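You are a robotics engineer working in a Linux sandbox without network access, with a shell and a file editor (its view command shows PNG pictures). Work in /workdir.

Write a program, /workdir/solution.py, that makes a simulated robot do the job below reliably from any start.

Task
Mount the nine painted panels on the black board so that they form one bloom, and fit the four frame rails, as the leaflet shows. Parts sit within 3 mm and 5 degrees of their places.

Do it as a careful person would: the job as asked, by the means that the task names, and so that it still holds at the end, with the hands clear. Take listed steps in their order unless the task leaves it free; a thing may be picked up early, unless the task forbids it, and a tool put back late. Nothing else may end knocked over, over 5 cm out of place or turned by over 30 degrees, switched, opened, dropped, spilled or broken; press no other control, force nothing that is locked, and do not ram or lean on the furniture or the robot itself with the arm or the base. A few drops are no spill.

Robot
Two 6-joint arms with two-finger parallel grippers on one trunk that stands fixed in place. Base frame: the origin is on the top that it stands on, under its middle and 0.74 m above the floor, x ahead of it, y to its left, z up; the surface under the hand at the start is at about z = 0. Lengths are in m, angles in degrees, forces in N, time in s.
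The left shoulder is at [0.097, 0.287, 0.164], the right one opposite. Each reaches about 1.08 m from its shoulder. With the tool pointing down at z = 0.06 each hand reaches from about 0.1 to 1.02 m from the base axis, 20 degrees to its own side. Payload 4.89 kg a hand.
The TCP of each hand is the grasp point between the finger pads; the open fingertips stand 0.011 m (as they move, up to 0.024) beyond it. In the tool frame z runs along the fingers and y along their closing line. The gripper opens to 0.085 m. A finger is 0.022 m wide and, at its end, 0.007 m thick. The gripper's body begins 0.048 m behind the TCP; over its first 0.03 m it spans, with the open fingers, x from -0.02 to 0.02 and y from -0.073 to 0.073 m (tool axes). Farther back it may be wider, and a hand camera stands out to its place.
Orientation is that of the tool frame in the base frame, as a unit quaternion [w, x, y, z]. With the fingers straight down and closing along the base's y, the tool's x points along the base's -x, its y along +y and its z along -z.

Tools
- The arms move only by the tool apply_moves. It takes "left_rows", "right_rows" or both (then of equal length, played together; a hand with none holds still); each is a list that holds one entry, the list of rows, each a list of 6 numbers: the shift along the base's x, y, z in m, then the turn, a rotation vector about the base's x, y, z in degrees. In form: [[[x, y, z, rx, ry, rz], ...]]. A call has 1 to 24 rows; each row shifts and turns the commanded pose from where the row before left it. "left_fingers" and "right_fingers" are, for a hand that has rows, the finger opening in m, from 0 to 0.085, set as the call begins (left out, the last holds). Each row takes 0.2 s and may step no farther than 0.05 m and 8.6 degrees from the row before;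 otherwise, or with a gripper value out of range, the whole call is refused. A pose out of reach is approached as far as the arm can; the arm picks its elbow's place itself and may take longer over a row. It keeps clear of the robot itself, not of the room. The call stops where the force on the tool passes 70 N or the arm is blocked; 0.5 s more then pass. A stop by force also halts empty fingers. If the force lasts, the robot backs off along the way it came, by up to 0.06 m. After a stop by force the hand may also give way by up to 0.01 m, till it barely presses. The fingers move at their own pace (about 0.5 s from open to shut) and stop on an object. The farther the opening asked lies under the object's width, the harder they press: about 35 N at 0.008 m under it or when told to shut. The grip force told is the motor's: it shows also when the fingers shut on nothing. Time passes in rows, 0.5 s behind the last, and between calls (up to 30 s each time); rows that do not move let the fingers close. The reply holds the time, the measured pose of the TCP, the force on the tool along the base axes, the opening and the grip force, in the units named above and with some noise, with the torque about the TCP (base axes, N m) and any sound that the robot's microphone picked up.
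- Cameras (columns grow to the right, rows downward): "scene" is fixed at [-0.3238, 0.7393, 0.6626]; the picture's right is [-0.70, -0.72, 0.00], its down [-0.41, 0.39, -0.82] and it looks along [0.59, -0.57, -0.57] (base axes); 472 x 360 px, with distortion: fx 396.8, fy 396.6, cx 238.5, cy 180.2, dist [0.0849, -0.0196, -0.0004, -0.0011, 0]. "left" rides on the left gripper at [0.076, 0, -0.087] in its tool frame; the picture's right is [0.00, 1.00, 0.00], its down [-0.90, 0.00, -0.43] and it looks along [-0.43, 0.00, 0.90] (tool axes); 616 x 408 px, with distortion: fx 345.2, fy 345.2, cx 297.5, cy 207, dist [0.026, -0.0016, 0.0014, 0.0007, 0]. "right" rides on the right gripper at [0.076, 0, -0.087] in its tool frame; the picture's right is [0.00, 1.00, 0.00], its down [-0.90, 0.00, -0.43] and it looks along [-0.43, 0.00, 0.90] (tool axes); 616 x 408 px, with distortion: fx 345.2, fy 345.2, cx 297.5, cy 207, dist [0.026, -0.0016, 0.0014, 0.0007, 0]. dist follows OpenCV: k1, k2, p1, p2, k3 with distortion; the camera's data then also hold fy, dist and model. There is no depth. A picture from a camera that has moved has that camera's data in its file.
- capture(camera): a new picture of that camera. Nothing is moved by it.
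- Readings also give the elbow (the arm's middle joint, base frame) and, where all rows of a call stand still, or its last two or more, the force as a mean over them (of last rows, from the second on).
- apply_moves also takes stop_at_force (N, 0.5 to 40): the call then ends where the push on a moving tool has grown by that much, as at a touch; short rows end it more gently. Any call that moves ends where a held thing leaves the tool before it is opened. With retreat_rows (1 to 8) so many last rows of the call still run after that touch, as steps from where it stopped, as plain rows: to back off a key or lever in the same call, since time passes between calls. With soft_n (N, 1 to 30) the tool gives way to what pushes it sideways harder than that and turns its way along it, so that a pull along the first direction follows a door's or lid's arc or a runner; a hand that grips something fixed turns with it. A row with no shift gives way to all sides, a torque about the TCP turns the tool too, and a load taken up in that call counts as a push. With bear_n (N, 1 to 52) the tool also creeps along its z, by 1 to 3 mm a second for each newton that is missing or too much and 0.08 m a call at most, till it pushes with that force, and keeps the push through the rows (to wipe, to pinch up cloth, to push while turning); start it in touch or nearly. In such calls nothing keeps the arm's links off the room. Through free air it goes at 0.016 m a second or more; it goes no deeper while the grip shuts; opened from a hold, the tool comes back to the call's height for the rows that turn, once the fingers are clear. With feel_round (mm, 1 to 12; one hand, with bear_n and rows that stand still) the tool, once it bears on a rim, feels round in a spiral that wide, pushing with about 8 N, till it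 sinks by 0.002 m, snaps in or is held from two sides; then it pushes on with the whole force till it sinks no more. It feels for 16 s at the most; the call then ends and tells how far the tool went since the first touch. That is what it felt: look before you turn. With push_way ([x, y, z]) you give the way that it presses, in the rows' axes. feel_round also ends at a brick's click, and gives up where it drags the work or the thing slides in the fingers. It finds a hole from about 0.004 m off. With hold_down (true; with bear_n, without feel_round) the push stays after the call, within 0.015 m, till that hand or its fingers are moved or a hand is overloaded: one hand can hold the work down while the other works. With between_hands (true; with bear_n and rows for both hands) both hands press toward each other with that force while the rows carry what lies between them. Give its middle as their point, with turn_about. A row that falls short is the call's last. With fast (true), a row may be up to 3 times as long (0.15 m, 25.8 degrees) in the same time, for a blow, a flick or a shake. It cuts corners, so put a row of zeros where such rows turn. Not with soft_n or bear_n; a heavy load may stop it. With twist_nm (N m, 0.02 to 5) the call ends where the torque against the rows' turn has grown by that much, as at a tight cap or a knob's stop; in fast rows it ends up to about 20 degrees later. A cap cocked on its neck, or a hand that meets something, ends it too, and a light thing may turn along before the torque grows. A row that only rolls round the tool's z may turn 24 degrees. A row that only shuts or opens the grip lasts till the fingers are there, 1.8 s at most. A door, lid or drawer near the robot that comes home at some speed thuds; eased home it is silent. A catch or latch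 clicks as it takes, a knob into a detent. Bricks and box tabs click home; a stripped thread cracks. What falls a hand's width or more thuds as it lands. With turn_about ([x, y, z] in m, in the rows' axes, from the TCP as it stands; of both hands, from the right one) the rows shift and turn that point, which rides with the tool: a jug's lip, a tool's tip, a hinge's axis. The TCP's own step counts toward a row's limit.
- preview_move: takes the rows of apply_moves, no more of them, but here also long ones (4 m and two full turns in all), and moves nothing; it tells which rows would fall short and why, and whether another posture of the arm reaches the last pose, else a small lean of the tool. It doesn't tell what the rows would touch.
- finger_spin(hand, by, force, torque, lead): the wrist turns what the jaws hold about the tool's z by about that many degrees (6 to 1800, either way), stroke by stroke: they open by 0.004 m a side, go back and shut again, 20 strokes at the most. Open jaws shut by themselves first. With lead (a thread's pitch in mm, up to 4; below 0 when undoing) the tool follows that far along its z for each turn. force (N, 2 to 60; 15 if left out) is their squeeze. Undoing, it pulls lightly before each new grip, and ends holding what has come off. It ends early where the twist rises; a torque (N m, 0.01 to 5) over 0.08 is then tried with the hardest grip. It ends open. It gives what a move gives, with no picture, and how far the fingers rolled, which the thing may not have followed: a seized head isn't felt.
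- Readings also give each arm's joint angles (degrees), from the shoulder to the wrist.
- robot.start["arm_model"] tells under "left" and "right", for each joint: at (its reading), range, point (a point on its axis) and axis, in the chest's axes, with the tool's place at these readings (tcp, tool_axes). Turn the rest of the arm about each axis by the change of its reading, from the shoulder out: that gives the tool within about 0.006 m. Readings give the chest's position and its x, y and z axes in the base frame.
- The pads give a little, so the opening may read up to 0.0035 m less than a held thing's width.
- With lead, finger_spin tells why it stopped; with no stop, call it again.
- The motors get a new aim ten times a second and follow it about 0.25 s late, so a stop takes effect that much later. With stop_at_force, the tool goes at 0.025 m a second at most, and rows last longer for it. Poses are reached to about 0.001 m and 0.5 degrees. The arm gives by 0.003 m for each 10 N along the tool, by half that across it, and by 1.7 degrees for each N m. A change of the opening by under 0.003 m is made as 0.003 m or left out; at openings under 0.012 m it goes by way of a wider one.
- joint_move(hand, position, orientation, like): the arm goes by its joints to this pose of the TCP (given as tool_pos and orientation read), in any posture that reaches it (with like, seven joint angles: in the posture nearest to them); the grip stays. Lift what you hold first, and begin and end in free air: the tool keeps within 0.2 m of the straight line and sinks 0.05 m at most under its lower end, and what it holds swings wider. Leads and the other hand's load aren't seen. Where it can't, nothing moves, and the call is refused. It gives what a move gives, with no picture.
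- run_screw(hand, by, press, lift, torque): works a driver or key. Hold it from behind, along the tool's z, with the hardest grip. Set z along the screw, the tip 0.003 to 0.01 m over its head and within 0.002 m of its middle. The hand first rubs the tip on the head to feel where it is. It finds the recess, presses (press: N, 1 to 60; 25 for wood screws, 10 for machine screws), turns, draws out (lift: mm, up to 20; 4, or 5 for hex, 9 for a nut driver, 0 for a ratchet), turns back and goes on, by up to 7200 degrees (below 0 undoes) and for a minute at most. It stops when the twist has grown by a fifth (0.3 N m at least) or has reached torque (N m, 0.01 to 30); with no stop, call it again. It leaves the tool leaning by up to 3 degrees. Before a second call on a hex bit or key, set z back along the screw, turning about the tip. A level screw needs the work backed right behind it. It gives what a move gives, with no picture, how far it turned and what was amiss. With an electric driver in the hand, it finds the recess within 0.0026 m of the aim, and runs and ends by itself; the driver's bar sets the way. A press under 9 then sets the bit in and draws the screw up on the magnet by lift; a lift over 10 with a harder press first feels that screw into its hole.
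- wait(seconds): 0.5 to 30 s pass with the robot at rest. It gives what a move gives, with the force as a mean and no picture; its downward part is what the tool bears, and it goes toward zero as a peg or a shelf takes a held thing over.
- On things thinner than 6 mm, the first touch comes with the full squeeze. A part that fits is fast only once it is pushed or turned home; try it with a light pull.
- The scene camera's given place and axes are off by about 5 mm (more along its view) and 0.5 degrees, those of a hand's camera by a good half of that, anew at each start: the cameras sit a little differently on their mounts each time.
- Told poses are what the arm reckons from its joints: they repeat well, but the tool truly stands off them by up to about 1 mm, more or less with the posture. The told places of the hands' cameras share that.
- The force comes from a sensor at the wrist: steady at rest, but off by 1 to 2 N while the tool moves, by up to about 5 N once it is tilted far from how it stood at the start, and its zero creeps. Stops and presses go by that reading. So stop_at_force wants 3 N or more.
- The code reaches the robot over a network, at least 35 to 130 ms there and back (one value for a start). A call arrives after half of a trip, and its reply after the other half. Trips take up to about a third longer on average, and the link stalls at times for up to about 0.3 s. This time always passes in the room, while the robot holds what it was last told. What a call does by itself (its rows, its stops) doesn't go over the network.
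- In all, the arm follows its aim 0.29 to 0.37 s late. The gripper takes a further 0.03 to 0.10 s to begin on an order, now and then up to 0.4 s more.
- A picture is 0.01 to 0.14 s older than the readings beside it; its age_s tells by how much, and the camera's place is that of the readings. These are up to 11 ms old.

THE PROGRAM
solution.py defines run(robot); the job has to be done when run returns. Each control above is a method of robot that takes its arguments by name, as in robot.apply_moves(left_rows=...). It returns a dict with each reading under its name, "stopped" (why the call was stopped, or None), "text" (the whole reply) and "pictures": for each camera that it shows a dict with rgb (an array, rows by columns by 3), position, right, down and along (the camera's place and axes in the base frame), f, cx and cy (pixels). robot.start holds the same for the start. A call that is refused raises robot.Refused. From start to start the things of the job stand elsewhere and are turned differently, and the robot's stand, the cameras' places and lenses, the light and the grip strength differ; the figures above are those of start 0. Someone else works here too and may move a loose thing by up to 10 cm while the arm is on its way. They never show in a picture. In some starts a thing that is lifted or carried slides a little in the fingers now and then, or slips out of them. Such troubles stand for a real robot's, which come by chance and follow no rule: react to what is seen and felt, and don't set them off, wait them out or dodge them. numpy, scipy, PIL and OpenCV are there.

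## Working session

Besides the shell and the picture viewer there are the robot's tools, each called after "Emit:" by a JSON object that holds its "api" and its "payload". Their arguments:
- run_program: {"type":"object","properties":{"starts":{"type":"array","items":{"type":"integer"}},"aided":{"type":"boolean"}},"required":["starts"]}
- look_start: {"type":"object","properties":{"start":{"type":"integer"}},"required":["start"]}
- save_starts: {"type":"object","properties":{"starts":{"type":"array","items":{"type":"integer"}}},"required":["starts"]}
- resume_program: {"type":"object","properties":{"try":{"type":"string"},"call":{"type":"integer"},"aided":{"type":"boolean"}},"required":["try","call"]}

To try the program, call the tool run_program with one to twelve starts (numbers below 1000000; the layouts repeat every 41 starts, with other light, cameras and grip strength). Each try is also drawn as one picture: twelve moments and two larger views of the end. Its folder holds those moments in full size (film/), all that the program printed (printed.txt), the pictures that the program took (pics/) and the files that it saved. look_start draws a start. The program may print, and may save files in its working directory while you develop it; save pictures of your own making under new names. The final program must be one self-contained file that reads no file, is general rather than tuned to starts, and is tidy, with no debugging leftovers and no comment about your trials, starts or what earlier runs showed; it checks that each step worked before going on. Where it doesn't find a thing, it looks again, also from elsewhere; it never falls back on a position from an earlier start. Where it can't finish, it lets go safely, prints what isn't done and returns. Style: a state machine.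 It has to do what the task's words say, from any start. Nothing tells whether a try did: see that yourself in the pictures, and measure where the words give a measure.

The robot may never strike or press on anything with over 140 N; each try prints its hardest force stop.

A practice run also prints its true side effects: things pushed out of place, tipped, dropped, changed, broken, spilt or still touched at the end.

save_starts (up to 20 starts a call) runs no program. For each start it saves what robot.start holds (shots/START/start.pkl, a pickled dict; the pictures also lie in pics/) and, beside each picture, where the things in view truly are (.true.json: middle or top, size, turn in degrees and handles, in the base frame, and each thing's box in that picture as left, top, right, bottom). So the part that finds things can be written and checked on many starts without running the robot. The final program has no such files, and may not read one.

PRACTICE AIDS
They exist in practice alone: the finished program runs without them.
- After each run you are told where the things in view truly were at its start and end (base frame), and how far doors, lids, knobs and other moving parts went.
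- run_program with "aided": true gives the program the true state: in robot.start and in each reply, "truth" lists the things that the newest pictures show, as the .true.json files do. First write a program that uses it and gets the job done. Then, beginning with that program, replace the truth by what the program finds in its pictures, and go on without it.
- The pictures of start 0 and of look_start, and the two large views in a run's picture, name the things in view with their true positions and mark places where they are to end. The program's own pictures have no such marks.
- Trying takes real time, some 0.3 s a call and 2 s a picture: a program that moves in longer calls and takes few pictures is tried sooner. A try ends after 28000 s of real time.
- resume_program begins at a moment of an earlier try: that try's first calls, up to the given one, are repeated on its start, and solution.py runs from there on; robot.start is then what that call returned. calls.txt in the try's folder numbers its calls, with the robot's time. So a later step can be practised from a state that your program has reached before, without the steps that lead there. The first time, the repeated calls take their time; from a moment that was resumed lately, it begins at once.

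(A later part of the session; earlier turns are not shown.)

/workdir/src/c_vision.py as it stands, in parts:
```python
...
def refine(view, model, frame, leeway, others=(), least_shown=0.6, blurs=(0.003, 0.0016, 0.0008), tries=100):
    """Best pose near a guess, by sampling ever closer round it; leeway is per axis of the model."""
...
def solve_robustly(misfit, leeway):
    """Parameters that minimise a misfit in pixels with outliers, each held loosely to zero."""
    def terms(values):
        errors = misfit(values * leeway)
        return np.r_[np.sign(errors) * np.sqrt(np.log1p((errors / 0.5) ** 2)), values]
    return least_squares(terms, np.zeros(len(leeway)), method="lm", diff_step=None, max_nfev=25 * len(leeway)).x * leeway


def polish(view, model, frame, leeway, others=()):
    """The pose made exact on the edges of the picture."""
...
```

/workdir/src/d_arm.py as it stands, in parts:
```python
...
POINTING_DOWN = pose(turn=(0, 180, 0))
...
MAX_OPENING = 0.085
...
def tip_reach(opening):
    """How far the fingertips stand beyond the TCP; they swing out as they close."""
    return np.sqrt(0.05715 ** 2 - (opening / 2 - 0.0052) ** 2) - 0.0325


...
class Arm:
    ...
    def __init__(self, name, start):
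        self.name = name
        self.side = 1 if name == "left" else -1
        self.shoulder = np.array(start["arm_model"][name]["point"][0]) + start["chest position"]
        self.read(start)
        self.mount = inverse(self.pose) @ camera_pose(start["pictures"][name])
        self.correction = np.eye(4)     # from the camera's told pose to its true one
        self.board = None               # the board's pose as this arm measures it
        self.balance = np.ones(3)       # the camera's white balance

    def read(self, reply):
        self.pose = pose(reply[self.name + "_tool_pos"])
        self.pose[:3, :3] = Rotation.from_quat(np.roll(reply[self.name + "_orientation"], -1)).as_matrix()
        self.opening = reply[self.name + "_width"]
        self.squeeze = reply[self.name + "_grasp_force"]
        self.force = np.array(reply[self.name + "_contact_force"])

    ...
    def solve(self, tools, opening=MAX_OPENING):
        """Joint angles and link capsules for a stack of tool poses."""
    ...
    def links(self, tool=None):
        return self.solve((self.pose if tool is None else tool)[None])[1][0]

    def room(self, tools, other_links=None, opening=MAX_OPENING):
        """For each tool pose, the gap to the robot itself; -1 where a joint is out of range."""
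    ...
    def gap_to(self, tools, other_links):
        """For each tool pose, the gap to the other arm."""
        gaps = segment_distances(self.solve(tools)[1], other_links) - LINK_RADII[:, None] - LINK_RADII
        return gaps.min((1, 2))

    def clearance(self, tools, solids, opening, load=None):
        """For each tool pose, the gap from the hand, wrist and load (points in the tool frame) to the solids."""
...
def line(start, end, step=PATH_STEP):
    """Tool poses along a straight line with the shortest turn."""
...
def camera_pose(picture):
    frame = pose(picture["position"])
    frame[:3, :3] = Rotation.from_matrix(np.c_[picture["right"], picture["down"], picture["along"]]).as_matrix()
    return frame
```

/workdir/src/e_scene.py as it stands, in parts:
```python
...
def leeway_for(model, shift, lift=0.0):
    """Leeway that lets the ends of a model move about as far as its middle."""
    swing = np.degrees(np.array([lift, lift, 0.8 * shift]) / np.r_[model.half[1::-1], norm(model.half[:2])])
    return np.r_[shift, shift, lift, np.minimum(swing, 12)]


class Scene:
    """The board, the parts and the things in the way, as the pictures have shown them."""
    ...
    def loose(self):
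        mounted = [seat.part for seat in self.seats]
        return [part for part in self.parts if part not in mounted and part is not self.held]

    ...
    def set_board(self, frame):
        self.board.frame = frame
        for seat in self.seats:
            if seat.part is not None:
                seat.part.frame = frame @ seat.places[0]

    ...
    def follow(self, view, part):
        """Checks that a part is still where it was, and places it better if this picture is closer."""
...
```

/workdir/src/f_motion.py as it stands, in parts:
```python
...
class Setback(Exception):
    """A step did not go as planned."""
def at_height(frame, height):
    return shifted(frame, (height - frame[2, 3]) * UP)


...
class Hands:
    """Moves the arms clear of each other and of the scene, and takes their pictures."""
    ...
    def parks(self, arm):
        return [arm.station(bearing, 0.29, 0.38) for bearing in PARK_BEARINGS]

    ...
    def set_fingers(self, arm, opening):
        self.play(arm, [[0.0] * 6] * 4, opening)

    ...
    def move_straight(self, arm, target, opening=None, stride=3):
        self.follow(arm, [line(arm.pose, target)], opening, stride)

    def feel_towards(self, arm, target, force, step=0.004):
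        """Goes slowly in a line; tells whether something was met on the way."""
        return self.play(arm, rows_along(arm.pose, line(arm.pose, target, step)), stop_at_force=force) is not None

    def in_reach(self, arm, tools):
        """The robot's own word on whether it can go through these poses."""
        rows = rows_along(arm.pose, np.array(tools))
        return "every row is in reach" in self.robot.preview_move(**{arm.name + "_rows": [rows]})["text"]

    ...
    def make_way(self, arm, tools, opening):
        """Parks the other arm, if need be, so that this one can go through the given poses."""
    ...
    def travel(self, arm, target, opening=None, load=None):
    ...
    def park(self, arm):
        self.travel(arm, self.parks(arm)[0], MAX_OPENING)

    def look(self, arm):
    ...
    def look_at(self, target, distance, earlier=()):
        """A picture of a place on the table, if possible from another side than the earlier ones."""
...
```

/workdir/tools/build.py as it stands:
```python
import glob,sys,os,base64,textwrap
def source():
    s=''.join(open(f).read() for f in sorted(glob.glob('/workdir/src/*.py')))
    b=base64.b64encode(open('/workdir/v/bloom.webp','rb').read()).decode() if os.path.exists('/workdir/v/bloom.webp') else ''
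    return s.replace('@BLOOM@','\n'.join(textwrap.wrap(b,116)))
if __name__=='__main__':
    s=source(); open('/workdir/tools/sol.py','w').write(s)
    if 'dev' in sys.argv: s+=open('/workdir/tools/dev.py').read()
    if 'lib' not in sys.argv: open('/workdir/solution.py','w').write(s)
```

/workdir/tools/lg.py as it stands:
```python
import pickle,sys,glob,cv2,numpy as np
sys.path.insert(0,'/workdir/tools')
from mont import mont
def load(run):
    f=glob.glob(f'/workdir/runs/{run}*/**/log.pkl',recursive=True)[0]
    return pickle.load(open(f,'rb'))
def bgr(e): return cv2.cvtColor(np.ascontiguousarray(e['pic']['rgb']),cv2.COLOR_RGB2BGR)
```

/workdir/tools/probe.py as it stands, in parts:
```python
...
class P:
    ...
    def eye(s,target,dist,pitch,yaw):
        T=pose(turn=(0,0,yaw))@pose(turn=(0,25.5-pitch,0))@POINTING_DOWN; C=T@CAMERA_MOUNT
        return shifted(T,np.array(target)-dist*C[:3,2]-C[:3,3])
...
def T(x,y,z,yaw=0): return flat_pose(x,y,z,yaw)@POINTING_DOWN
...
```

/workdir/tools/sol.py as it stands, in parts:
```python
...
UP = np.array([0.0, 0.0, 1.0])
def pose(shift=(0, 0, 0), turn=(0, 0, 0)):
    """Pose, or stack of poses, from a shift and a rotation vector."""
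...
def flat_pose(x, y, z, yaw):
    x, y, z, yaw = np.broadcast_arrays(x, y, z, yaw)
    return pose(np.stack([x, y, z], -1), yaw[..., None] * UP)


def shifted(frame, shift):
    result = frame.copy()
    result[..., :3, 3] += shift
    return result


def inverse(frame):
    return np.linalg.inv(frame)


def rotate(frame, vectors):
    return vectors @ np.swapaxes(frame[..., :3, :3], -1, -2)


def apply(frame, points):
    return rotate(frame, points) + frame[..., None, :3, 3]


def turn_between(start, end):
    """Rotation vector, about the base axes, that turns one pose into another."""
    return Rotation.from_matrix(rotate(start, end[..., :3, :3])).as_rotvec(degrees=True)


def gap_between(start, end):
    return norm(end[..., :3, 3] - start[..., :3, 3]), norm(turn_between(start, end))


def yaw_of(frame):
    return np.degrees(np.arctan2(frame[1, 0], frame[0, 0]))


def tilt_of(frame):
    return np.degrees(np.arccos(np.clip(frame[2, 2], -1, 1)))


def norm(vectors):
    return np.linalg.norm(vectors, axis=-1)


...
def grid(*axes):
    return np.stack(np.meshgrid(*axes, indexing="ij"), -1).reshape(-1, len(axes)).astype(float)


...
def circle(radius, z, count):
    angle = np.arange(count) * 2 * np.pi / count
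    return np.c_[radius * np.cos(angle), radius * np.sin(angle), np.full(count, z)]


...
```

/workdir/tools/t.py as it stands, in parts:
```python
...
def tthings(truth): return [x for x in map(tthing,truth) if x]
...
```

```bash
cd /workdir; python3 - <<'E'
p='/workdir/src/d_arm.py'; s=open(p).read()
s=s.replace('''        self.mount = inverse(self.pose) @ camera_pose(start["pictures"][name])
''','''        self.pose[:3, :3] = Rotation.from_matrix(np.transpose(start["arm_model"][name]["tool_axes"])).as_matrix()
        self.mount = inverse(self.pose) @ camera_pose(start["pictures"][name])
''')
open(p,'w').write(s)
E
cat > src/g_grasps.py <<'E'


# ---------------------------------------------------------------- choosing grasps

HOVER = 0.075                           # how far over a grasp the hand stops to look
FINGER_PLAYS = (0.011, 0.007, 0.004)    # each side, on the way down to a part
RELEASE_PLAY = 0.002
EARLY_RELEASES = (0.0, 0.003, 0.0055)   # above the seat, where neighbours leave the fingers no room
TILTS = (0, 10, -10, 20, -20, 30, -30, 40, -40)


@dataclass(eq=False)
class Grasp:
    tool: np.ndarray                    # in the part's frame
    width: float
    cost: float


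@dataclass(eq=False)
class Transfer:
    """One move of one part: to its seat, or to a spot on the table."""
    arm: Arm
    part: Thing
    grasp: Grasp
    opening: float                      # of the fingers on the way down
    way_out: np.ndarray                 # level shift that takes the part from under an overhang
    goal: np.ndarray                    # in the board frame if there is a seat
    seat: Seat = None
    release: float = 0.0


def grasps_of(model):
    """Grasps from above, tilted about the closing line; a rail is held so that the camera sees its near end."""
    if model.patterned:
        sides, overlaps, offsets = (0, 90, 180, 270), (0.0145, 0.011), {0: 0, 0.007: 0.8, -0.007: 0.8}
    else:
        near = 0.08 - model.half[0]
        sides, overlaps = (0, 180), (0.0145, 0.0095)
        offsets = {near: 0, near - 0.012: 0.7, near - 0.03: 2, 0: 5, 0.03: 5.5, 0.055: 6}
    grasps = []
    for side, overlap, offset, tilt in itertools.product(sides, overlaps, offsets, TILTS):
        width = 2 * model.half[1 if side % 180 == 0 else 0]
        tool = pose(turn=(0, tilt, 0)) @ POINTING_DOWN
        grip = np.array([offset, 0, model.half[2] - overlap / 3])
        to_tip = (2 * overlap / 3 - 0.011 * abs(tool[0, 2])) / -tool[2, 2]
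        tool = pose(turn=side * UP) @ shifted(tool, grip + (to_tip - tip_reach(width)) * tool[:3, 2])
        grasps.append(Grasp(tool, width, offsets[offset] + abs(tilt) / 10 + (overlaps[0] - overlap) / 0.006))
    return grasps


def strain(arm, tools):
    """A cost for poses at the arm's full reach or near the ends of the wrist's roll."""
    joints = arm.solve(tools)[0]
    return np.maximum(0, 45 - joints[:, 2]) / 15 + np.maximum(0, np.abs(joints[:, 5]) - 140) / 20


class Planner:
    """Decides which arm takes a part, how, and by way of which spot on the table if one grasp won't do."""

    def __init__(self, hands, scene):
        self.hands, self.scene = hands, scene
        self.grasps = {model: grasps_of(model) for model in dict.fromkeys(seat.model for seat in scene.seats)}
        self.unreachable = []           # (arm, tool pose) that the robot has turned down

    def reachable(self, arm, tools):
        """Whether the arm can come down on each pose, with the other arm parked."""
        hovers = shifted(tools, HOVER * UP)
        good = (arm.room(tools) > 2 * ROOM) & (arm.room(hovers) > 2 * ROOM)
        if good.any():
            other = self.hands.other(arm)
            good[good] = np.max([arm.gap_to(hovers[good], other.links(park)) for park in self.hands.parks(other)], 0) > 0.04
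        for refused_arm, refused in self.unreachable:
            if refused_arm is arm:
                shift, turn = gap_between(refused, tools)
                good &= (shift > 0.015) | (turn > 7)
        return good

    def fits(self, arm, tool, openings, obstacles, margin):
        """Whether the hand can come straight down to a pose and work its fingers there."""
        tools = shifted(np.tile(tool, (7, 1, 1)), np.outer((0, 0.004, 0.009, 0.016, 0.028, 0.045, HOVER), UP))
        return all(arm.clearance(tools, obstacles, opening).min() > margin for opening in openings)

    def pick(self, arm, part, grasp, ignored=()):
        """The finger opening and the way out for a grasp of a part where it lies, or None."""
        tool, obstacles = part.frame @ grasp.tool, self.scene.obstacles(part, *ignored)
        for play in FINGER_PLAYS:
            opening = min(grasp.width + 2 * play, MAX_OPENING)
            if self.fits(arm, tool, (opening, grasp.width), obstacles, 0.0018):
                way_out = self.way_out(arm, part, grasp, obstacles)
                return None if way_out is None else (opening, way_out)
        return None

    def way_out(self, arm, part, grasp, obstacles):
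        overhangs = self.scene.clock.solids()[:1]
        is_free = lambda shift: all(solid.distance(part.points() + shift + rise * UP).min() > 0.003
                                    for solid in overhangs for rise in np.arange(0.005, 0.045, 0.005))
        if is_free(np.zeros(3)):
            return np.zeros(3)
        start = shifted(part.frame @ grasp.tool, 0.002 * UP)
        load = apply(inverse(grasp.tool), part.model.edge_points)
        for length in (0.006, 0.012, 0.018, 0.025, 0.035, 0.05, 0.07, 0.1):
            for shift in filter(is_free, circle(length, 0, 24)):
                end = shifted(start, shift)
                tools = np.concatenate([line(start, end, 0.004), line(end, shifted(end, 0.03 * UP), 0.005)])
                if arm.clearance(tools, obstacles, grasp.width, load).min() > 0.0015 and arm.room(tools).min() > ROOM:
                    return shift
        return None

    def release_at(self, arm, part, grasp, frame):
        """How far above its seat the part has to be let go, or None if the hand has no room there."""
        obstacles = self.scene.obstacles(part)
        for release in EARLY_RELEASES:
            tool = shifted(frame @ grasp.tool, release * UP)
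            if self.fits(arm, tool, (grasp.width + 2 * RELEASE_PLAY, grasp.width), obstacles, 0.0003):
                return release
        return None

    def ranked(self, arm, model, frames):
        """Costs of all grasps at all of the part's poses; infinite where the arm can't reach."""
        grasps = self.grasps[model]
        costs = np.array([grasp.cost for grasp in grasps])
        for frame in frames:
            tools = frame @ np.array([grasp.tool for grasp in grasps])
            costs = np.where(self.reachable(arm, tools), costs + strain(arm, tools), np.inf)
        return costs

    def direct(self, part, seat, ignored=(), dearest=np.inf):
        """The cheapest transfer of a part to a seat in one grasp, with its cost."""
        options = []
        for arm, place in itertools.product(self.hands.arms, seat.places):
            if arm.board is not None:
                frame = self.scene.board.frame @ place
                effort = sum(norm(f[:2, 3] - arm.shoulder[:2]) for f in (frame, part.frame))
                costs = self.ranked(arm, part.model, (part.frame, frame)) + effort + gap_between(part.frame, frame)[1] / 300
                options += [(cost, arm, place, grasp) for cost, grasp in zip(costs, self.grasps[part.model])]
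        best = None, dearest
        for cost, arm, place, grasp in sorted(options, key=lambda option: option[0]):
            if cost >= best[1]:
                break
            release = self.release_at(arm, part, grasp, self.scene.board.frame @ place)
            pick = None if release is None else self.pick(arm, part, grasp, ignored)
            if pick is not None:
                cost += release / 0.011 + (grasp.width + 2 * FINGER_PLAYS[0] - pick[0]) / 0.014 + norm(pick[1]) / 0.02
                if cost < best[1]:
                    best = Transfer(arm, part, grasp, *pick, place, seat, release), cost
        return best

    def spots(self, part, near):
        """Poses on the table, round the board, with room for a part and the fingers; nearest first."""
        middle = self.scene.board.frame[:3, 3]
        places = grid(np.arange(0.14, 0.52, 0.03), middle[1] + np.arange(-0.36, 0.48, 0.03), (part.model.half[2],))
        places = places[np.argsort(norm(places - near))]
        yaws = np.arange(0, part.model.turn_range, 30.0)
        outline = part.model.edge_points[::3]
        solids = self.scene.obstacles(part)
        solids = [solid for solid in solids if solid is not TABLE]
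        for place in places:
            frames = flat_pose(*place, yaws)
            points = apply(frames, np.vstack([outline, outline + 0.025 * UP]))
            gaps = np.min([solid.distance(points).min(1) for solid in solids], 0)
            bases = np.min([norm(points[..., :2] - arm.shoulder[:2]).min(1) for arm in self.hands.arms], 0)
            yield from frames[(gaps > 0.03) & (bases > 0.15)]

    def by_way_of_table(self, part, seat=None, near=None, shunned=None):
        """A transfer to a free spot from which the part can go to its seat, with the cost of both moves."""
        grasps = self.grasps[part.model]
        picks = {}
        for arm in self.hands.arms:
            costs = self.ranked(arm, part.model, [part.frame])
            for index in np.argsort(costs)[:np.isfinite(costs).sum()]:
                pick = self.pick(arm, part, grasps[index])
                if pick is not None:
                    picks[arm, index] = costs[index], pick
                if sum(key[0] is arm for key in picks) >= 24:
                    break
        best = None, np.inf
        if not picks:
            return best
        onward = self.onward_grasps(part, seat)
        near = (part.frame[:3, 3] + self.scene.board.frame[:3, 3]) / 2 if near is None else near
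        for count, frame in enumerate(self.spots(part, near)):
            if best[0] is not None and count > 150:
                break
            if shunned is not None and norm(frame[:3, 3] - shunned) < 0.06:
                continue
            there = self.cheapest(frame, grasps, {key: cost for key, (cost, _) in picks.items()})
            cost = there[1] + self.cheapest(frame, grasps, onward)[1] + norm(frame[:3, 3] - near) / 0.15
            if cost < best[1] and self.release_at(there[0][0], part, grasps[there[0][1]], frame) == 0:
                arm, index = there[0]
                best = Transfer(arm, part, grasps[index], *picks[arm, index][1], frame), cost
        return best

    def onward_grasps(self, part, seat):
        """Costs, by arm and grasp, of the grasps that would do at the seat."""
        grasps, result = self.grasps[part.model], {}
        for arm, place in itertools.product(self.hands.arms, seat.places):
            if arm.board is not None:
                frame = self.scene.board.frame @ place
                costs = self.ranked(arm, part.model, [frame])
                order = np.argsort(costs)[:np.isfinite(costs).sum()]
                usable = (index for index in order if self.release_at(arm, part, grasps[index], frame) is not None)
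                for index in itertools.islice(usable, 12):
                    result[arm, index] = min(costs[index], result.get((arm, index), np.inf))
        return result

    def cheapest(self, frame, grasps, costs):
        """Of the (arm, grasp index) keys, the cheapest that reaches a part at this pose, with its cost."""
        best = None, np.inf
        for arm in self.hands.arms:
            keys = [key for key in costs if key[0] is arm]
            if keys:
                tools = frame @ np.array([grasps[index].tool for _, index in keys])
                totals = np.where(self.reachable(arm, tools), [costs[key] for key in keys] + strain(arm, tools), np.inf)
                if totals.min() < best[1]:
                    best = keys[totals.argmin()], totals.min()
        return best

    def plan(self, part, seat):
        """The next transfer that brings a part towards its seat, be it of a neighbour that is in the way."""
        transfer, cost = self.direct(part, seat)
        if cost > 7:
            relay, relay_cost = self.by_way_of_table(part, seat)
            if relay_cost + 4 < cost:
                transfer = relay
        if transfer is not None:
            return transfer
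        gap = lambda other: min(solid.distance(other.points()).min() for solid in part.solids())
        seat_gap = lambda other: norm(other.points() - (self.scene.board.frame @ seat.places[0])[:3, 3]).min() - 0.04
        neighbours = [other for other in self.scene.loose() if other is not part and not other.missing]
        for other in sorted(neighbours, key=lambda other: min(gap(other), seat_gap(other))):
            if min(gap(other), seat_gap(other)) < 0.04:
                its_seat = next(each for each in self.scene.seats if each.model is other.model and each.part is None)
                transfer, _ = self.by_way_of_table(other, its_seat, other.frame[:3, 3], other.frame[:3, 3])
                if transfer is not None:
                    return transfer
        return None
E
cat > src/h_job.py <<'E'


# ---------------------------------------------------------------- the state machine

SQUEEZE = 0.011                         # the fingers are told to shut this far under a part's width
TRIES_PER_SEAT = 10
# Shifts (x, y, turn) of the aim, in the board frame, after each time that a part would not go in.
AIM_SHIFTS = np.array([(0, 0, 0), (0, 0, 0), (0, 1, 0), (0, -1, 0), (1, 0, 0), (-1, 0, 0), (0, 0, 1), (0, 0, -1)])


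def seat_error(part, frame, seat_frames):
    """How far a part's corners are, at the most, beside and above those of its seat."""
    corners = grid(*np.c_[-part.model.half, part.model.half])
    errors = [apply(frame, corners) - apply(seat_frame, corners) for seat_frame in seat_frames]
    error = min(errors, key=lambda error: norm(error).max())
    return norm(error[:, :2]).max(), error[:, 2].max()


class Job:
    """Each state is a method that does one step, checks it, and returns the next state."""

    def __init__(self, robot):
        self.robot = robot
        self.scene = Scene()
        self.hands = Hands(robot, self.scene)
        self.planner = Planner(self.hands, self.scene)
        self.seat = self.part = self.transfer = None
        self.grip = None                # the held part's pose in the tool frame
        self.misses = 0                 # times that the held part would not go in
        self.setbacks = 0

    def run(self):
        state = self.rise
        while state is not None:
            try:
                state = state()
            except (Setback, self.robot.Refused) as trouble:
                print(f"{state.__name__}: {trouble}")
                self.setbacks += 1
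                state = self.recover if self.setbacks < 30 else None
        undone = [seat.name for seat in self.scene.seats if seat.part is None]
        print("Not done: " + ", ".join(undone) if undone else "All panels and rails are seated.")

    def rise(self):
        for arm in self.hands.arms:
            self.hands.move_straight(arm, at_height(arm.pose, max(arm.pose[2, 3], TALLEST + 0.05)), MAX_OPENING)
        return self.find_board

    def find_board(self):
        """Looks along the table for the board, and for the leaflet that stands behind it."""
        scene, views = self.scene, []
        for x, y in ((0.3, 0.2), (0.3, -0.05), (0.3, 0.45), (0.3, 0.7), (0.3, -0.3)) * 2:
            if scene.board.missing:
                views += self.observe(np.array([x, y, 0]), 0.45, views)
        if scene.board.missing:
            print("The board is nowhere to be seen.")
            return self.finish
        for side in (0, 0.12, -0.12) * 2:
            if scene.leaflet.missing:
                views += self.observe(scene.board.frame[:3, 3] + [0.18, side, 0], 0.47, views)
        if scene.leaflet.missing:
            print("The leaflet is nowhere to be seen, so the hands can't come down safely.")
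            return self.finish
        return self.calibrate

    def calibrate(self):
        for arm in self.hands.arms[::-1]:
            if arm.board is None:
                for view in self.hands.calibrate(arm):
                    self.scene.observe(view)
        return self.survey

    def survey(self):
        """Looks round the board till all parts are found."""
        middle, views = self.scene.board.frame[:3, 3], []
        for offset in ((0, -0.28), (0, 0.3), (-0.2, 0.12), (0.17, 0.28), (-0.17, 0.38), (-0.16, -0.2), (0.13, -0.25)):
            kinds = [part.model.patterned for part in self.scene.loose() if part.missing]
            if (offset[1] > 0) in kinds or (offset == (0, -0.28) and self.scene.clock.missing):
                views += self.observe(middle + (*offset, 0), 0.36, views)
        return self.choose

    def observe(self, target, distance, earlier):
        view = self.hands.look_at(target, distance, earlier)
        if view is None:
            return []
        self.scene.observe(view)
        return [view]

    def choose(self):
        """Takes the next empty seat in the leaflet's order, and the loose part for it."""
        empty = [seat for seat in self.scene.seats if seat.part is None]
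        step = min((seat.step for seat in empty), default=None)
        due = [seat for seat in empty if seat.step == step and seat.tries < TRIES_PER_SEAT]
        if not due:
            return self.finish
        pairs = [(seat, part) for seat in due for part in self.scene.loose() if part.model is seat.model]
        middle = self.scene.board.frame[:3, 3]
        distance = lambda part: 9 if part.frame is None else norm(part.frame[:3, 3] - middle)
        self.seat, self.part = min(pairs, key=lambda pair: (not pair[1].tumbled, pair[0].tries // 3, distance(pair[1])))
        self.seat.tries += 1
        return self.seek if self.part.missing else self.plan

    def seek(self):
        """Looks for a missing part: round where it was, then all round the board."""
        middle, views = self.scene.board.frame[:3, 3], []
        places = middle + grid((-0.19, 0, 0.17), (-0.32, -0.12, 0.08, 0.26, 0.42), (0,))
        if self.part.frame is None:
            places = places[np.argsort(places[:, 1] * (-1 if self.part.model.patterned else 1))]
        else:
            last = self.part.frame[:3, 3] * [1, 1, 0]
            places = np.vstack([last, last, last + circle(0.08, 0, 4), places[np.argsort(norm(places - last))]])
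        for place in places:
            views += self.observe(place, 0.27, views)
            if not self.part.missing:
                return self.plan
        self.seat.tries += 4
        raise Setback(f"{self.part.model.name} is nowhere to be seen")

    def plan(self):
        self.transfer = self.planner.plan(self.part, self.seat)
        if self.transfer is None:
            self.part.missing = True
            self.seat.tries += 2
            raise Setback(f"no way to take {self.part.model.name} to its seat")
        return self.approach

    def goal_frame(self):
        transfer = self.transfer
        return transfer.goal if transfer.seat is None else self.scene.board.frame @ transfer.goal

    def approach(self):
        """Brings the hand over the part and looks whether it is still there."""
        hands, transfer = self.hands, self.transfer
        arm, part = transfer.arm, transfer.part
        if arm.board is not None:
            self.scene.set_board(arm.board)
        planned = part.frame
        tools = np.array([planned, self.goal_frame()]) @ transfer.grasp.tool
        hovers = shifted(tools, HOVER * UP)
        if not hands.make_way(arm, hovers, transfer.opening):
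            self.planner.unreachable.append((arm, tools[0]))
            raise Setback(f"no clear way to {part.model.name}")
        hands.travel(arm, hovers[0], transfer.opening)
        view = hands.look(arm)
        self.scene.observe(view)
        if part.missing:
            return self.choose
        leeway = leeway_for(part.model, 0.002, 0.002 if part.tumbled else 0)
        part.frame = polish(view, part.model, part.frame, leeway + [0, 0, 0.0003, 0, 0, 0], self.scene.solids(part))
        shift, turn = gap_between(planned, part.frame)
        pick = self.planner.pick(arm, part, transfer.grasp)
        if shift > 0.02 or turn > 12 or pick is None:
            return self.choose
        transfer.opening, transfer.way_out = pick
        return self.grasp

    def grasp(self):
        hands, transfer = self.hands, self.transfer
        arm, part = transfer.arm, transfer.part
        tool = part.frame @ transfer.grasp.tool
        if not hands.in_reach(arm, [tool]):
            self.planner.unreachable.append((arm, tool))
            return self.plan
        hands.follow(arm, [line(arm.pose, shifted(tool, 0.045 * UP)), line(*shifted(np.array([tool] * 2), np.outer((0.045, 0.026), UP)))], transfer.opening)
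        if hands.feel_towards(arm, tool, 7, 0.006):
            raise Setback(f"the fingers met something on the way down to {part.model.name}")
        hands.set_fingers(arm, transfer.grasp.width - SQUEEZE)
        if not self.holds():
            raise Setback(f"the fingers did not close on {part.model.name}")
        self.scene.held, self.grip, self.misses = part, inverse(arm.pose) @ part.frame, 0
        return self.lift

    def holds(self):
        return -0.0055 < self.transfer.arm.opening - self.transfer.grasp.width < 0.003

    def load(self):
        return apply(self.grip, self.transfer.part.model.edge_points)

    def raised(self, tool):
        """The tool pose straight above this one at which the held part is carried."""
        return shifted(tool, (CARRY_HEIGHT - apply(tool, self.load())[:, 2].min()) * UP)

    def lift(self):
        arm, way_out = self.transfer.arm, self.transfer.way_out
        if norm(way_out) > 0:
            self.hands.move_straight(arm, shifted(arm.pose, 0.0025 * UP))
            if self.hands.feel_towards(arm, shifted(arm.pose, way_out), 8):
                raise Setback("the part met something on its way out")
        self.hands.move_straight(arm, self.raised(arm.pose))
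        return self.carry if self.holds() else self.recover

    def carry(self):
        target = self.raised(self.goal_frame() @ inverse(self.grip))
        self.hands.travel(self.transfer.arm, target, load=self.load())
        return self.align if self.holds() else self.recover

    def measure_grip(self, view, slide, swing):
        """Where the part now sits in the fingers; it may have slid, or swung about the closing line."""
        model = self.transfer.part.model
        closing = np.abs(self.grip[1, :3]).round()
        leeway = np.r_[np.where(closing, 0.0005, slide), np.where(closing, swing, 0.5)]
        frame, score = refine(view, model, view.tool @ self.grip, leeway, least_shown=0.4)
        if score < STILL_THERE:
            frame, score = refine(view, model, frame, leeway * 2.5, least_shown=0.4, tries=300)
        if score < STILL_THERE:
            raise Setback(f"what the hand holds doesn't look like {model.name}")
        self.grip = inverse(view.tool) @ polish(view, model, frame, leeway / 2)

    def align(self):
        """Measures the part in the hand and brings it just over its goal."""
        hands, transfer = self.hands, self.transfer
        view = hands.look(transfer.arm)
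        self.measure_grip(view, 0.004, 3)
        goal = self.goal_frame()
        if transfer.seat is not None:
            shift = AIM_SHIFTS[self.misses % len(AIM_SHIFTS)]
            goal = shifted(goal, rotate(self.scene.board.frame, 0.0009 * shift * [1, 1, 0])) @ pose(turn=0.4 * shift[2] * UP)
        held = Grasp(inverse(self.grip), transfer.grasp.width, 0)
        release = self.planner.release_at(transfer.arm, transfer.part, held, self.goal_frame())
        transfer.release = EARLY_RELEASES[-1] if release is None else release
        self.aim = goal @ held.tool
        entry = 0 if transfer.seat is None else transfer.seat.entry
        over = shifted(self.aim, (entry + 0.004) * UP)
        hands.follow(transfer.arm, [line(transfer.arm.pose, self.raised(self.aim)), line(self.raised(self.aim), over)])
        return self.insert

    def insert(self):
        """Lowers the part by feel, and looks whether it went in."""
        hands, transfer = self.hands, self.transfer
        arm, part = transfer.arm, transfer.part
        hands.feel_towards(arm, shifted(self.aim, (transfer.release or -0.0015) * UP), 14, 0.003)
        if not self.holds():
            return self.recover
        if transfer.seat is None:
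            return self.release
        view = hands.look(arm)
        self.measure_grip(view, 0.003, 3)
        beside, above = seat_error(part, view.tool @ self.grip, [self.goal_frame()])
        if beside < 0.003 and above < transfer.seat.entry - 0.003:
            return self.release
        self.misses += 1
        if self.misses > 2 * len(AIM_SHIFTS):
            raise Setback(f"{part.model.name} won't go in")
        hands.move_straight(arm, self.raised(arm.pose))
        return self.align

    def release(self):
        hands, transfer = self.hands, self.transfer
        arm, part = transfer.arm, transfer.part
        hands.set_fingers(arm, transfer.grasp.width + 2 * RELEASE_PLAY + 0.0005)
        part.frame, part.tumbled, part.detail, self.scene.held = self.goal_frame(), False, 0, None
        hands.move_straight(arm, shifted(arm.pose, 0.03 * UP))
        hands.move_straight(arm, shifted(arm.pose, (HOVER - 0.03) * UP), MAX_OPENING)
        return self.choose if transfer.seat is None else self.verify

    def verify(self):
        """Looks whether the part sits in its seat."""
        part, seat = self.transfer.part, self.transfer.seat
        view = self.hands.look(self.transfer.arm)
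        others = self.scene.solids(part)
        leeway = leeway_for(part.model, 0.0015, 0.002)
        frame, score = refine(view, part.model, part.frame, leeway, others)
        frame = polish(view, part.model, frame, leeway, others)
        beside, above = seat_error(part, frame, [self.goal_frame()])
        if score > STILL_THERE and beside < 0.0025 and above < 0.0022:
            seat.part = part
        else:
            print(f"{seat.name} is {1000 * beside:.1f} mm beside and {1000 * above:.1f} mm above its seat")
            part.frame, part.tumbled, part.missing = frame, True, score < STILL_THERE
        self.scene.observe(view)
        return self.choose

    def recover(self):
        """Gets the hands free and clear after a setback."""
        hands, part = self.hands, self.scene.held
        if part is not None:
            arm = self.transfer.arm
            if self.holds():
                lowest = apply(arm.pose, self.load())[:, 2].min()
                hands.feel_towards(arm, shifted(arm.pose, -(lowest + 0.002) * UP), 5, 0.003)
            part.frame, part.tumbled, self.scene.held = arm.pose @ self.grip, True, None
            hands.set_fingers(arm, self.transfer.grasp.width + 2 * RELEASE_PLAY + 0.0005)
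        if self.transfer is not None:
            self.transfer.part.missing = True
        for arm in hands.arms:
            if arm.pose[2, 3] < HOVER:
                hands.set_fingers(arm, max(arm.opening + 0.004, self.transfer.grasp.width + 2 * RELEASE_PLAY))
                hands.move_straight(arm, at_height(arm.pose, HOVER + 0.02))
        return self.find_board if self.scene.leaflet.missing else self.choose

    def finish(self):
        for arm in self.hands.arms:
            if arm.pose[2, 3] < 0.2:
                self.hands.park(arm)
        return None


def run(robot):
    Job(robot).run()
E
cat > tools/dev.py <<'E'


# ================= dev wrapper
import pickle, time as _time, traceback, functools
np.set_printoptions(precision=3, suppress=True, linewidth=170)
class Rec:
    def __init__(s, robot):
        s._r = robot; s.Refused = robot.Refused; s.start = robot.start; s.log = []; s.n = 0; s.truth = None; s.t = 0
    def __getattr__(s, name):
        def call(**kw):
            s.n += 1
            r = getattr(s._r, name)(**kw)
            e = {k: v for k, v in r.items() if k != 'pictures'}
            if r.get('pictures'):
                e['pictures'] = {c: {k: (cv2.imencode('.png', np.asarray(v))[1] if k == 'rgb' else v) for k, v in p.items()} for c, p in r['pictures'].items()}
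            if name == 'capture': s.truth = r.get('truth')
            s.t = r.get('time', s.t)
            s.log.append((name, kw, e))
            if r.get('stopped') and 'changed by as much' not in r['stopped']: print('   STOP', s.n, r['stopped'][:160])
            return r
        return call
def _true(job, part, frame):
    if not job.robot.truth: return ''
    kind = 'painted panel' if part.model.patterned else part.model.name.replace(' rail', ' frame rail')
    ts = [t for t in job.robot.truth if t['name'] == kind and (not part.model.patterned or np.allclose(t['size'][1::-1], 2 * part.model.half[:2], atol=6e-4))]
    if not ts: return 'notruth'
    t = min(ts, key=lambda t: norm(t['centre'] - frame[:3, 3])); R = part.model.turn_range
    return f"err {((frame[:3,3]-t['centre'])*1000).round(1)} {(yaw_of(frame)-t['yaw']-(90 if part.model.patterned else 0)+R/2)%R-R/2:.1f} tilt {tilt_of(frame):.1f}/{t['tilt']}"
def _trace(name):
    f = getattr(Job, name)
    @functools.wraps(f)
    def g(s):
        n0, c0 = s.robot.n, _time.process_time(); g0 = s.grip
        nxt = f(s); T = s.transfer; info = ''
        if name in ('find_board', 'calibrate', 'survey', 'seek'):
            info = 'missing ' + ','.join(t.model.name for t in [s.scene.board, s.scene.leaflet, s.scene.clock] + s.scene.parts if t.missing)
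        if name == 'calibrate': info += ''.join(f"\n      {a.name} {a.correction[:3,3]*1000} {turn_between(np.eye(4),a.correction)} " + ('none' if a.board is None else f"{a.board[:3,3]*1000} {turn_between(np.eye(4),a.board)}") for a in s.hands.arms)
        if name == 'choose' and s.seat: info = f"{s.seat.name} try {s.seat.tries}"
        if name == 'plan': info = f"{T.arm.name} {T.part.model.name} at {T.part.frame[:3,3]} w {T.grasp.width:.3f} tilt {np.degrees(np.arccos(-T.grasp.tool[2,2])):.0f} cost {T.grasp.cost:.1f} open {T.opening:.3f} out {norm(T.way_out):.3f} rel {T.release} {'SEAT' if T.seat else 'RELAY '+str(T.goal[:3,3])}"
        if name in ('approach', 'verify'): info = _true(s, T.part, T.part.frame) + ' ' + getattr(s, 'dbg', '')
        if name == 'grasp': info = f"w {T.arm.opening:.4f} F {T.arm.force}"
        if name in ('align', 'insert') and g0 is not None:
            info = f"slid {(s.grip[:3,3]-g0[:3,3])*1000} {turn_between(g0,s.grip).round(1)} rel {T.release} F {T.arm.force} " + getattr(s, 'dbg', '')
        s.dbg = ''
        if name not in ('lift', 'carry', 'release', 'rise') or nxt == s.recover: print(f"{n0:4d} {s.robot.t:5.0f}s cpu{_time.process_time()-c0:4.1f} {name}>{nxt and nxt.__name__} {info}")
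        return nxt
    setattr(Job, name, g)
for _n in [n for n, f in vars(Job).items() if callable(f) and f.__code__.co_argcount == 1 and n not in ('run', 'goal_frame', 'holds', 'load')]: _trace(_n)
_se = seat_error
def seat_error(part, frame, seats):
    r = _se(part, frame, seats); d = inverse(_job.scene.board.frame); _job.dbg = f"| off {((d@frame)[:3,3]-(d@seats[0])[:3,3])*1000} {turn_between(seats[0],frame).round(1)} max {r[0]*1000:.1f} {r[1]*1000:.1f}"
    return r
def run(robot):
    global _job
    rec = Rec(robot); _job = Job(rec)
    try: _job.run()
    except Exception: traceback.print_exc(file=__import__('sys').stdout)
    st = dict(robot.start)
    pickle.dump((st, rec.log), open('log.pkl', 'wb'))
E
python3 - <<'E'
p='/workdir/src/c_vision.py'; s=open(p).read()
s=s.replace('''    return least_squares(terms, np.zeros(len(leeway)), method="lm", diff_step=None, max_nfev=25 * len(leeway)).x * leeway''','''    return least_squares(terms, np.zeros(len(leeway)), method="lm", max_nfev=25 * len(leeway)).x * leeway''')
open(p,'w').write(s)
E
cat > tools/fake.py <<'E'
# kinematic stand-in for the robot: checks planning only (scene filled from saved truth)
from t import *
class Fake:
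    class Refused(Exception): pass
    def __init__(s,k): s.start=start(k)
def layout(k):
    allt={}
    for kk in (k,k+41,k+82):
        for f in glob.glob(f'/workdir/shots/{kk}/pics/*.true.json'):
            for t in json.load(open(f))['things']: allt[t['name'],tuple(t['centre'])]=t
    TT=tthings(allt.values())
    if not any(m is BOARD for m,f in TT): TT.append((BOARD,flat_pose(*BOARDS[k],0,0)))
    b=[f for m,f in TT if m is BOARD][0]
    if not any(m is CLOCK for m,f in TT): TT.append((CLOCK,shifted(b,[.005,-.46,0])))
    if not any(m is LEAF for m,f in TT): TT.append((LEAF,shifted(b,[.3,0,0])))
    return TT
BOARDS={}
if __name__=='__main__':
    for k in (2,8,9,17,21,24,30,33):
        for f in glob.glob(f'/workdir/shots/{k}/pics/*.true.json'):
            print(k,[ (t['name'],t['centre']) for t in json.load(open(f))['things'] if 'panel' not in t['name'] and 'rail' not in t['name']])
E
python3 tools/fake.py | cut -c1-250; python3 tools/build.py dev
```

```text
2 [('framing leaflet', [0.66, -0.062, 0.133]), ('clock leaflet', [0.646, -0.75, 0.133]), ('poured clock face', [0.337, -0.53, 0.034])]
2 [('framing leaflet', [0.66, -0.062, 0.133]), ('clock leaflet', [0.646, -0.75, 0.133]), ('poured clock face', [0.337, -0.53, 0.034])]
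2 [('framing leaflet', [0.66, -0.062, 0.133]), ('clock leaflet', [0.646, -0.75, 0.133]), ('poured clock face', [0.337, -0.53, 0.034])]
8 [('poured clock face', [0.337, 0.07, 0.034]), ('clock leaflet', [0.646, -0.15, 0.133]), ('clock case', [0.357, -0.15, 0.021])]
8 [('poured clock face', [0.337, 0.07, 0.034]), ('clock leaflet', [0.646, -0.15, 0.133]), ('clock case', [0.357, -0.15, 0.021])]
8 [('poured clock face', [0.337, 0.07, 0.034]), ('clock leaflet', [0.646, -0.15, 0.133]), ('clock case', [0.357, -0.15, 0.021])]
9 [('framing leaflet', [0.654, -0.003, 0.133]), ('poured clock face', [0.337, -0.43, 0.034]), ('drying puck', [0.337, -0.43, 0.015])]
9 [('framing leaflet', [0.654, -0.003, 0.133]), ('poured clock face', [0.337, -0.43, 0.034]), ('drying puck', [0.337, -0.43, 0.015])]
9 [('framing leaflet', [0.654, -0.003, 0.133]), ('poured clock face', [0.337, -0.43, 0.034]), ('drying puck', [0.337, -0.43, 0.015])]
17 [('poured clock face', [0.337, -0.03, 0.034]), ('clock leaflet', [0.646, -0.25, 0.133])]
17 [('poured clock face', [0.337, -0.03, 0.034]), ('clock leaflet', [0.646, -0.25, 0.133])]
17 [('poured clock face', [0.337, -0.03, 0.034]), ('clock leaflet', [0.646, -0.25, 0.133])]
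21 [('framing leaflet', [0.654, -0.181, 0.133])]
21 [('framing leaflet', [0.654, -0.181, 0.133])]
21 [('framing leaflet', [0.654, -0.181, 0.133])]
24 [('framing leaflet', [0.589, -0.064, 0.133]), ('poured clock face', [0.337, -0.53, 0.034]), ('drying puck', [0.337, -0.53, 0.015])]
24 [('framing leaflet', [0.589, -0.064, 0.133]), ('poured clock face', [0.337, -0.53, 0.034]), ('drying puck', [0.337, -0.53, 0.015])]
24 [('framing leaflet', [0.589, -0.064, 0.133]), ('poured clock face', [0.337, -0.53, 0.034]), ('drying puck', [0.337, -0.53, 0.015])]
30 [('poured clock face', [0.337, -0.53, 0.034]), ('clock leaflet', [0.646, -0.75, 0.133]), ('framing leaflet', [0.65, -0.108, 0.133])]
30 [('poured clock face', [0.337, -0.53, 0.034]), ('clock leaflet', [0.646, -0.75, 0.133]), ('framing leaflet', [0.65, -0.108, 0.133])]
30 [('poured clock face', [0.337, -0.53, 0.034]), ('clock leaflet', [0.646, -0.75, 0.133]), ('framing leaflet', [0.65, -0.108, 0.133])]
33 [('poured clock face', [0.337, 0.07, 0.034]), ('clock leaflet', [0.646, -0.15, 0.133]), ('clock case', [0.357, -0.15, 0.021]), ('clock movement', [0.421, -0.314, 0.027])]
33 [('poured clock face', [0.337, 0.07, 0.034]), ('clock leaflet', [0.646, -0.15, 0.133]), ('clock case', [0.357, -0.15, 0.021]), ('clock movement', [0.421, -0.314, 0.027])]
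33 [('poured clock face', [0.337, 0.07, 0.034]), ('clock leaflet', [0.646, -0.15, 0.133]), ('clock case', [0.357, -0.15, 0.021]), ('clock movement', [0.421, -0.314, 0.027])]
```

Emit:
{"api": "run_program", "payload": {"starts": [3], "aided": true}}

```text
start 3: the program ran to its end; ended at 415 s after 209 calls; force stops 0; side effects: none; picture: runs/010_start3/film.png
truly, at the start (base frame, m): painted panel middle [0.377, 0.553, 0.009], turned 112.0 degrees; painted panel middle [0.489, 0.351, 0.009], turned 130.0 degrees; painted panel middle [0.342, 0.376, 0.009], turned -85.0 degrees; painted panel middle [0.473, 0.493, 0.009], turned -16.0 degrees; painted panel middle [0.413, 0.255, 0.009], turned 133.0 degrees; painted panel middle [0.166, 0.032, 0.009], turned 135.0 degrees; painted panel middle [0.305, 0.482, 0.009], turned -7.0 degrees; painted panel middle [0.069, 0.221, 0.009], turned -1.0 degrees; short frame rail middle [0.252, -0.074, 0.011], turned 8.0 degrees; long frame rail middle [0.364, -0.134, 0.011], turned 4.0 degrees; short frame rail middle [0.282, -0.192, 0.011], turned -1.0 degrees; long frame rail middle [0.419, -0.291, 0.011], turned -175.0 degrees; framing leaflet middle [0.653, 0.041, 0.133], turned -91.0 degrees; back board middle [0.332, 0.08, 0.016], turned -90.0 degrees
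truly, at the end (base frame, m): painted panel middle [0.387, 0.145, 0.018], turned -90.0 degrees; painted panel middle [0.489, 0.351, 0.009], turned 130.0 degrees; painted panel middle [0.386, 0.021, 0.018], turned -90.0 degrees; painted panel middle [0.342, 0.376, 0.009], turned -85.0 degrees; painted panel middle [0.473, 0.493, 0.009], turned -16.0 degrees; painted panel middle [0.413, 0.255, 0.009], turned 133.0 degrees; painted panel middle [0.271, 0.146, 0.018], turned -90.0 degrees; painted panel middle [0.305, 0.482, 0.009], turned -7.0 degrees; painted panel middle [0.271, 0.021, 0.018], turned -90.0 degrees; short frame rail middle [0.252, -0.074, 0.011], turned 8.0 degrees; long frame rail middle [0.364, -0.134, 0.011], turned 4.0 degrees; short frame rail middle [0.282, -0.192, 0.011], turned -1.0 degrees; long frame rail middle [0.419, -0.291, 0.011], turned -175.0 degrees; poured clock face middle [0.337, -0.38, 0.034], turned -70.0 degrees; drying puck middle [0.337, -0.38, 0.015], turned -90.0 degrees; clock case middle [0.357, -0.6, 0.021], turned -90.0 degrees
l 0.0 F [0.1 0.3 1.9] | off [-0.029 -0.702 -0.358] [-0.3 -1.2 -0.2] max 0.9 0.2
 112   226s cpu 0.7 verify>choose err [-0.7  1.8  1.7] -0.0 tilt 0.2/0 | off [-0.505 -0.581 -0.283] [ 0.7 -0.6  0. ] max 0.9 0.2
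 113   226s cpu 0.0 choose>seek panel 9 try 1
seek: panel 9 is nowhere to be seen
 143   283s cpu 0.0 recover>choose 
 143   283s cpu 0.0 choose>seek panel 9 try 6
 143   305s cpu 4.4 seek>plan missing clock face,panel 1
 155   305s cpu 0.1 plan>approach right panel 9 at [0.068 0.223 0.009] w 0.048 tilt 0 cost 0.0 open 0.070 out 0.000 rel 0.0 SEAT
approach: no clear way to panel 9
 155   305s cpu 0.0 recover>choose 
 155   305s cpu 0.0 choose>seek panel 9 try 7
 155   309s cpu 0.3 seek>plan missing clock face,panel 1
 157   309s cpu 0.1 plan>approach right panel 9 at [0.069 0.221 0.009] w 0.048 tilt 10 cost 1.0 open 0.070 out 0.000 rel 0.0 SEAT
approach: no clear way to panel 9
 157   309s cpu 0.0 recover>choose 
 157   309s cpu 0.0 choose>seek panel 9 try 8
 157   311s cpu 0.3 seek>plan missing clock face,panel 1
 159   311s cpu 0.1 plan>approach right panel 9 at [0.069 0.221 0.009] w 0.048 tilt 10 cost 1.0 open 0.070 out 0.000 rel 0.0 SEAT
 159   335s cpu 0.4 approach>grasp err [-0.2  2.2 -0.5] 0.4 tilt 0.0/0 
 165   340s cpu 0.0 grasp>lift w 0.0479 F [ 1.1 -0.4  1.3]
align: what the hand holds doesn't look like panel 9
 172   354s cpu 0.0 recover>choose 
 176   354s cpu 0.0 choose>seek panel 9 try 9
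 176   357s cpu 0.3 seek>plan missing clock face,panel 1
 178   357s cpu 0.1 plan>approach left panel 9 at [0.272 0.021 0.024] w 0.048 tilt 0 cost 0.0 open 0.070 out 0.000 rel 0.0 SEAT
 178   372s cpu 0.4 approach>grasp err [-0.9  1.3  1.7] -0.1 tilt 0.4/0 
 182   378s cpu 0.0 grasp>lift w 0.0479 F [ 0.1 -0.1  0.4]
align: what the hand holds doesn't look like panel 9
 189   388s cpu 0.0 recover>choose 
 193   388s cpu 0.0 choose>seek panel 9 try 10
 193   391s cpu 0.3 seek>plan missing clock face,panel 1
 195   391s cpu 0.1 plan>approach left panel 9 at [0.271 0.021 0.025] w 0.048 tilt 0 cost 0.0 open 0.070 out 0.000 rel 0.0 SEAT
 195   394s cpu 0.3 approach>grasp err [-0.9  0.9  1.7] 0.5 tilt 0.2/0 
 197   399s cpu 0.0 grasp>lift w 0.0479 F [-0.1 -2.2  0.8]
align: what the hand holds doesn't look like panel 9
 204   410s cpu 0.0 recover>choose 
 208   410s cpu 0.0 choose>finish panel 9 try 10
 208   415s cpu 0.0 finish>None 
Not done: panel 2, panel 4, panel 5, panel 6, panel 8, panel 9, left short rail, right short rail, far long rail, near long rail
```

```bash
cd /workdir
head -40 runs/010_start3/printed.txt | cut -c1-220
```

```text
   2    14s cpu 8.3 find_board>calibrate missing clock face,panel 2,panel 5,panel 9,long rail
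   6    84s cpu24.4 calibrate>survey missing clock face,panel 2,panel 5,panel 9,long rail
      left [ 2.507  0.475 -0.097] [-0.268 -0.281  0.178] [330.777  80.757   1.929] [-0.053  0.185 -0.011]
      right [ 0.161 -0.939 -3.986] [-0.285  0.168 -0.112] [331.862  81.672   0.658] [ 0.181  0.077 -0.016]
  33   116s cpu 6.0 survey>choose missing clock face,panel 9
  43   116s cpu 0.0 choose>plan panel 7 try 1
  43   116s cpu 0.1 plan>approach left panel 7 at [0.165 0.033 0.009] w 0.038 tilt 0 cost 0.0 open 0.060 out 0.000 rel 0.0 SEAT
  43   124s cpu 0.5 approach>grasp err [-1.3  0.7 -0. ] -0.1 tilt 0.0/0 
  46   130s cpu 0.0 grasp>lift w 0.0381 F [-0.4  0.1  0.6]
  53   140s cpu 0.2 align>insert slid [-0.717  0.582 -0.82 ] [-0.3  0.7  0.5] rel 0.0 F [-0.1 -0.4  0.6] 
  55   141s cpu 0.2 insert>release slid [-0.248  0.346  0.434] [-0.1 -2.   0.2] rel 0.0 F [0.2 0.  0.3] | off [ 0.191  0.366 -1.448] [ 0.2 -2.  -0.4] max 0.8 -0.8
  60   146s cpu 0.5 verify>choose err [-0.7  0.8  2.1] -0.0 tilt 0.2/0 | off [-0.956  0.352 -0.95 ] [ 0.  -0.3  0.2] max 1.1 -0.9
  61   146s cpu 0.0 choose>plan panel 3 try 1
  61   146s cpu 0.1 plan>approach right panel 3 at [0.16  0.229 0.009] w 0.048 tilt 0 cost 0.0 open 0.070 out 0.000 rel 0.0 SEAT
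approach: no clear way to panel 3
  61   146s cpu 0.0 recover>choose 
  61   146s cpu 0.0 choose>seek panel 3 try 2
  61   149s cpu 0.6 seek>plan missing clock face,panel 9
  63   149s cpu 0.1 plan>approach right panel 3 at [0.16  0.229 0.009] w 0.043 tilt 0 cost 0.0 open 0.065 out 0.000 rel 0.0 SEAT
approach: no clear way to panel 3
  63   149s cpu 0.0 recover>choose 
  63   149s cpu 0.0 choose>seek panel 3 try 3
  63   151s cpu 0.6 seek>plan missing clock face,panel 9
  65   151s cpu 0.1 plan>approach left panel 3 at [0.16  0.229 0.009] w 0.043 tilt 10 cost 1.0 open 0.065 out 0.000 rel 0.0 SEAT
  65   155s cpu 0.6 approach>grasp err [-0.2  0.6 -0. ] 0.5 tilt 0.0/0 
  67   160s cpu 0.0 grasp>lift w 0.0432 F [ 0.  -0.4  0.3]
  73   167s cpu 0.2 align>insert slid [-0.764  1.49  -0.698] [ 0.5 -0.   0.1] rel 0.0 F [-0.2 -0.3  0.1] 
  75   169s cpu 0.2 insert>release slid [ 0.166  0.07  -0.371] [ 0.3 -0.7 -0.1] rel 0.0 F [ 0.8 -2.1  1.6] | off [-0.786  0.586  0.096] [-0.9 -0.2  0.1] max 1.2 0.6
  80   174s cpu 0.4 verify>choose err [0.3 0.8 1.8] -0.0 tilt 0.2/0 | off [-1.113  0.443 -0.256] [-0.8  1.1 -0.1] max 1.4 0.5
  81   174s cpu 0.0 choose>plan panel 1 try 1
  81   174s cpu 0.1 plan>approach left panel 1 at [0.377 0.554 0.009] w 0.043 tilt 0 cost 0.0 open 0.065 out 0.000 rel 0.0 SEAT
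  81   178s cpu 0.6 approach>grasp err [ 0.2 -0.2 -0.3] 0.0 tilt 0.0/0 
  83   184s cpu 0.0 grasp>lift w 0.0432 F [ 0.6 -0.2  0.6]
align: what the hand holds doesn't look like panel 1
  91   201s cpu 0.0 recover>choose 
  95   201s cpu 0.0 choose>seek panel 1 try 2
  95   204s cpu 0.6 seek>plan missing clock face,panel 9
  97   204s cpu 0.1 plan>approach left panel 1 at [0.386 0.146 0.025] w 0.038 tilt 0 cost 0.0 open 0.060 out 0.000 rel 0.0 SEAT
  97   209s cpu 0.7 approach>grasp err [-1.6  1.6  2.1] -0.2 tilt 1.3/0 
  99   215s cpu 0.0 grasp>lift w 0.0381 F [ 0.7 -2.4  0.7]
```

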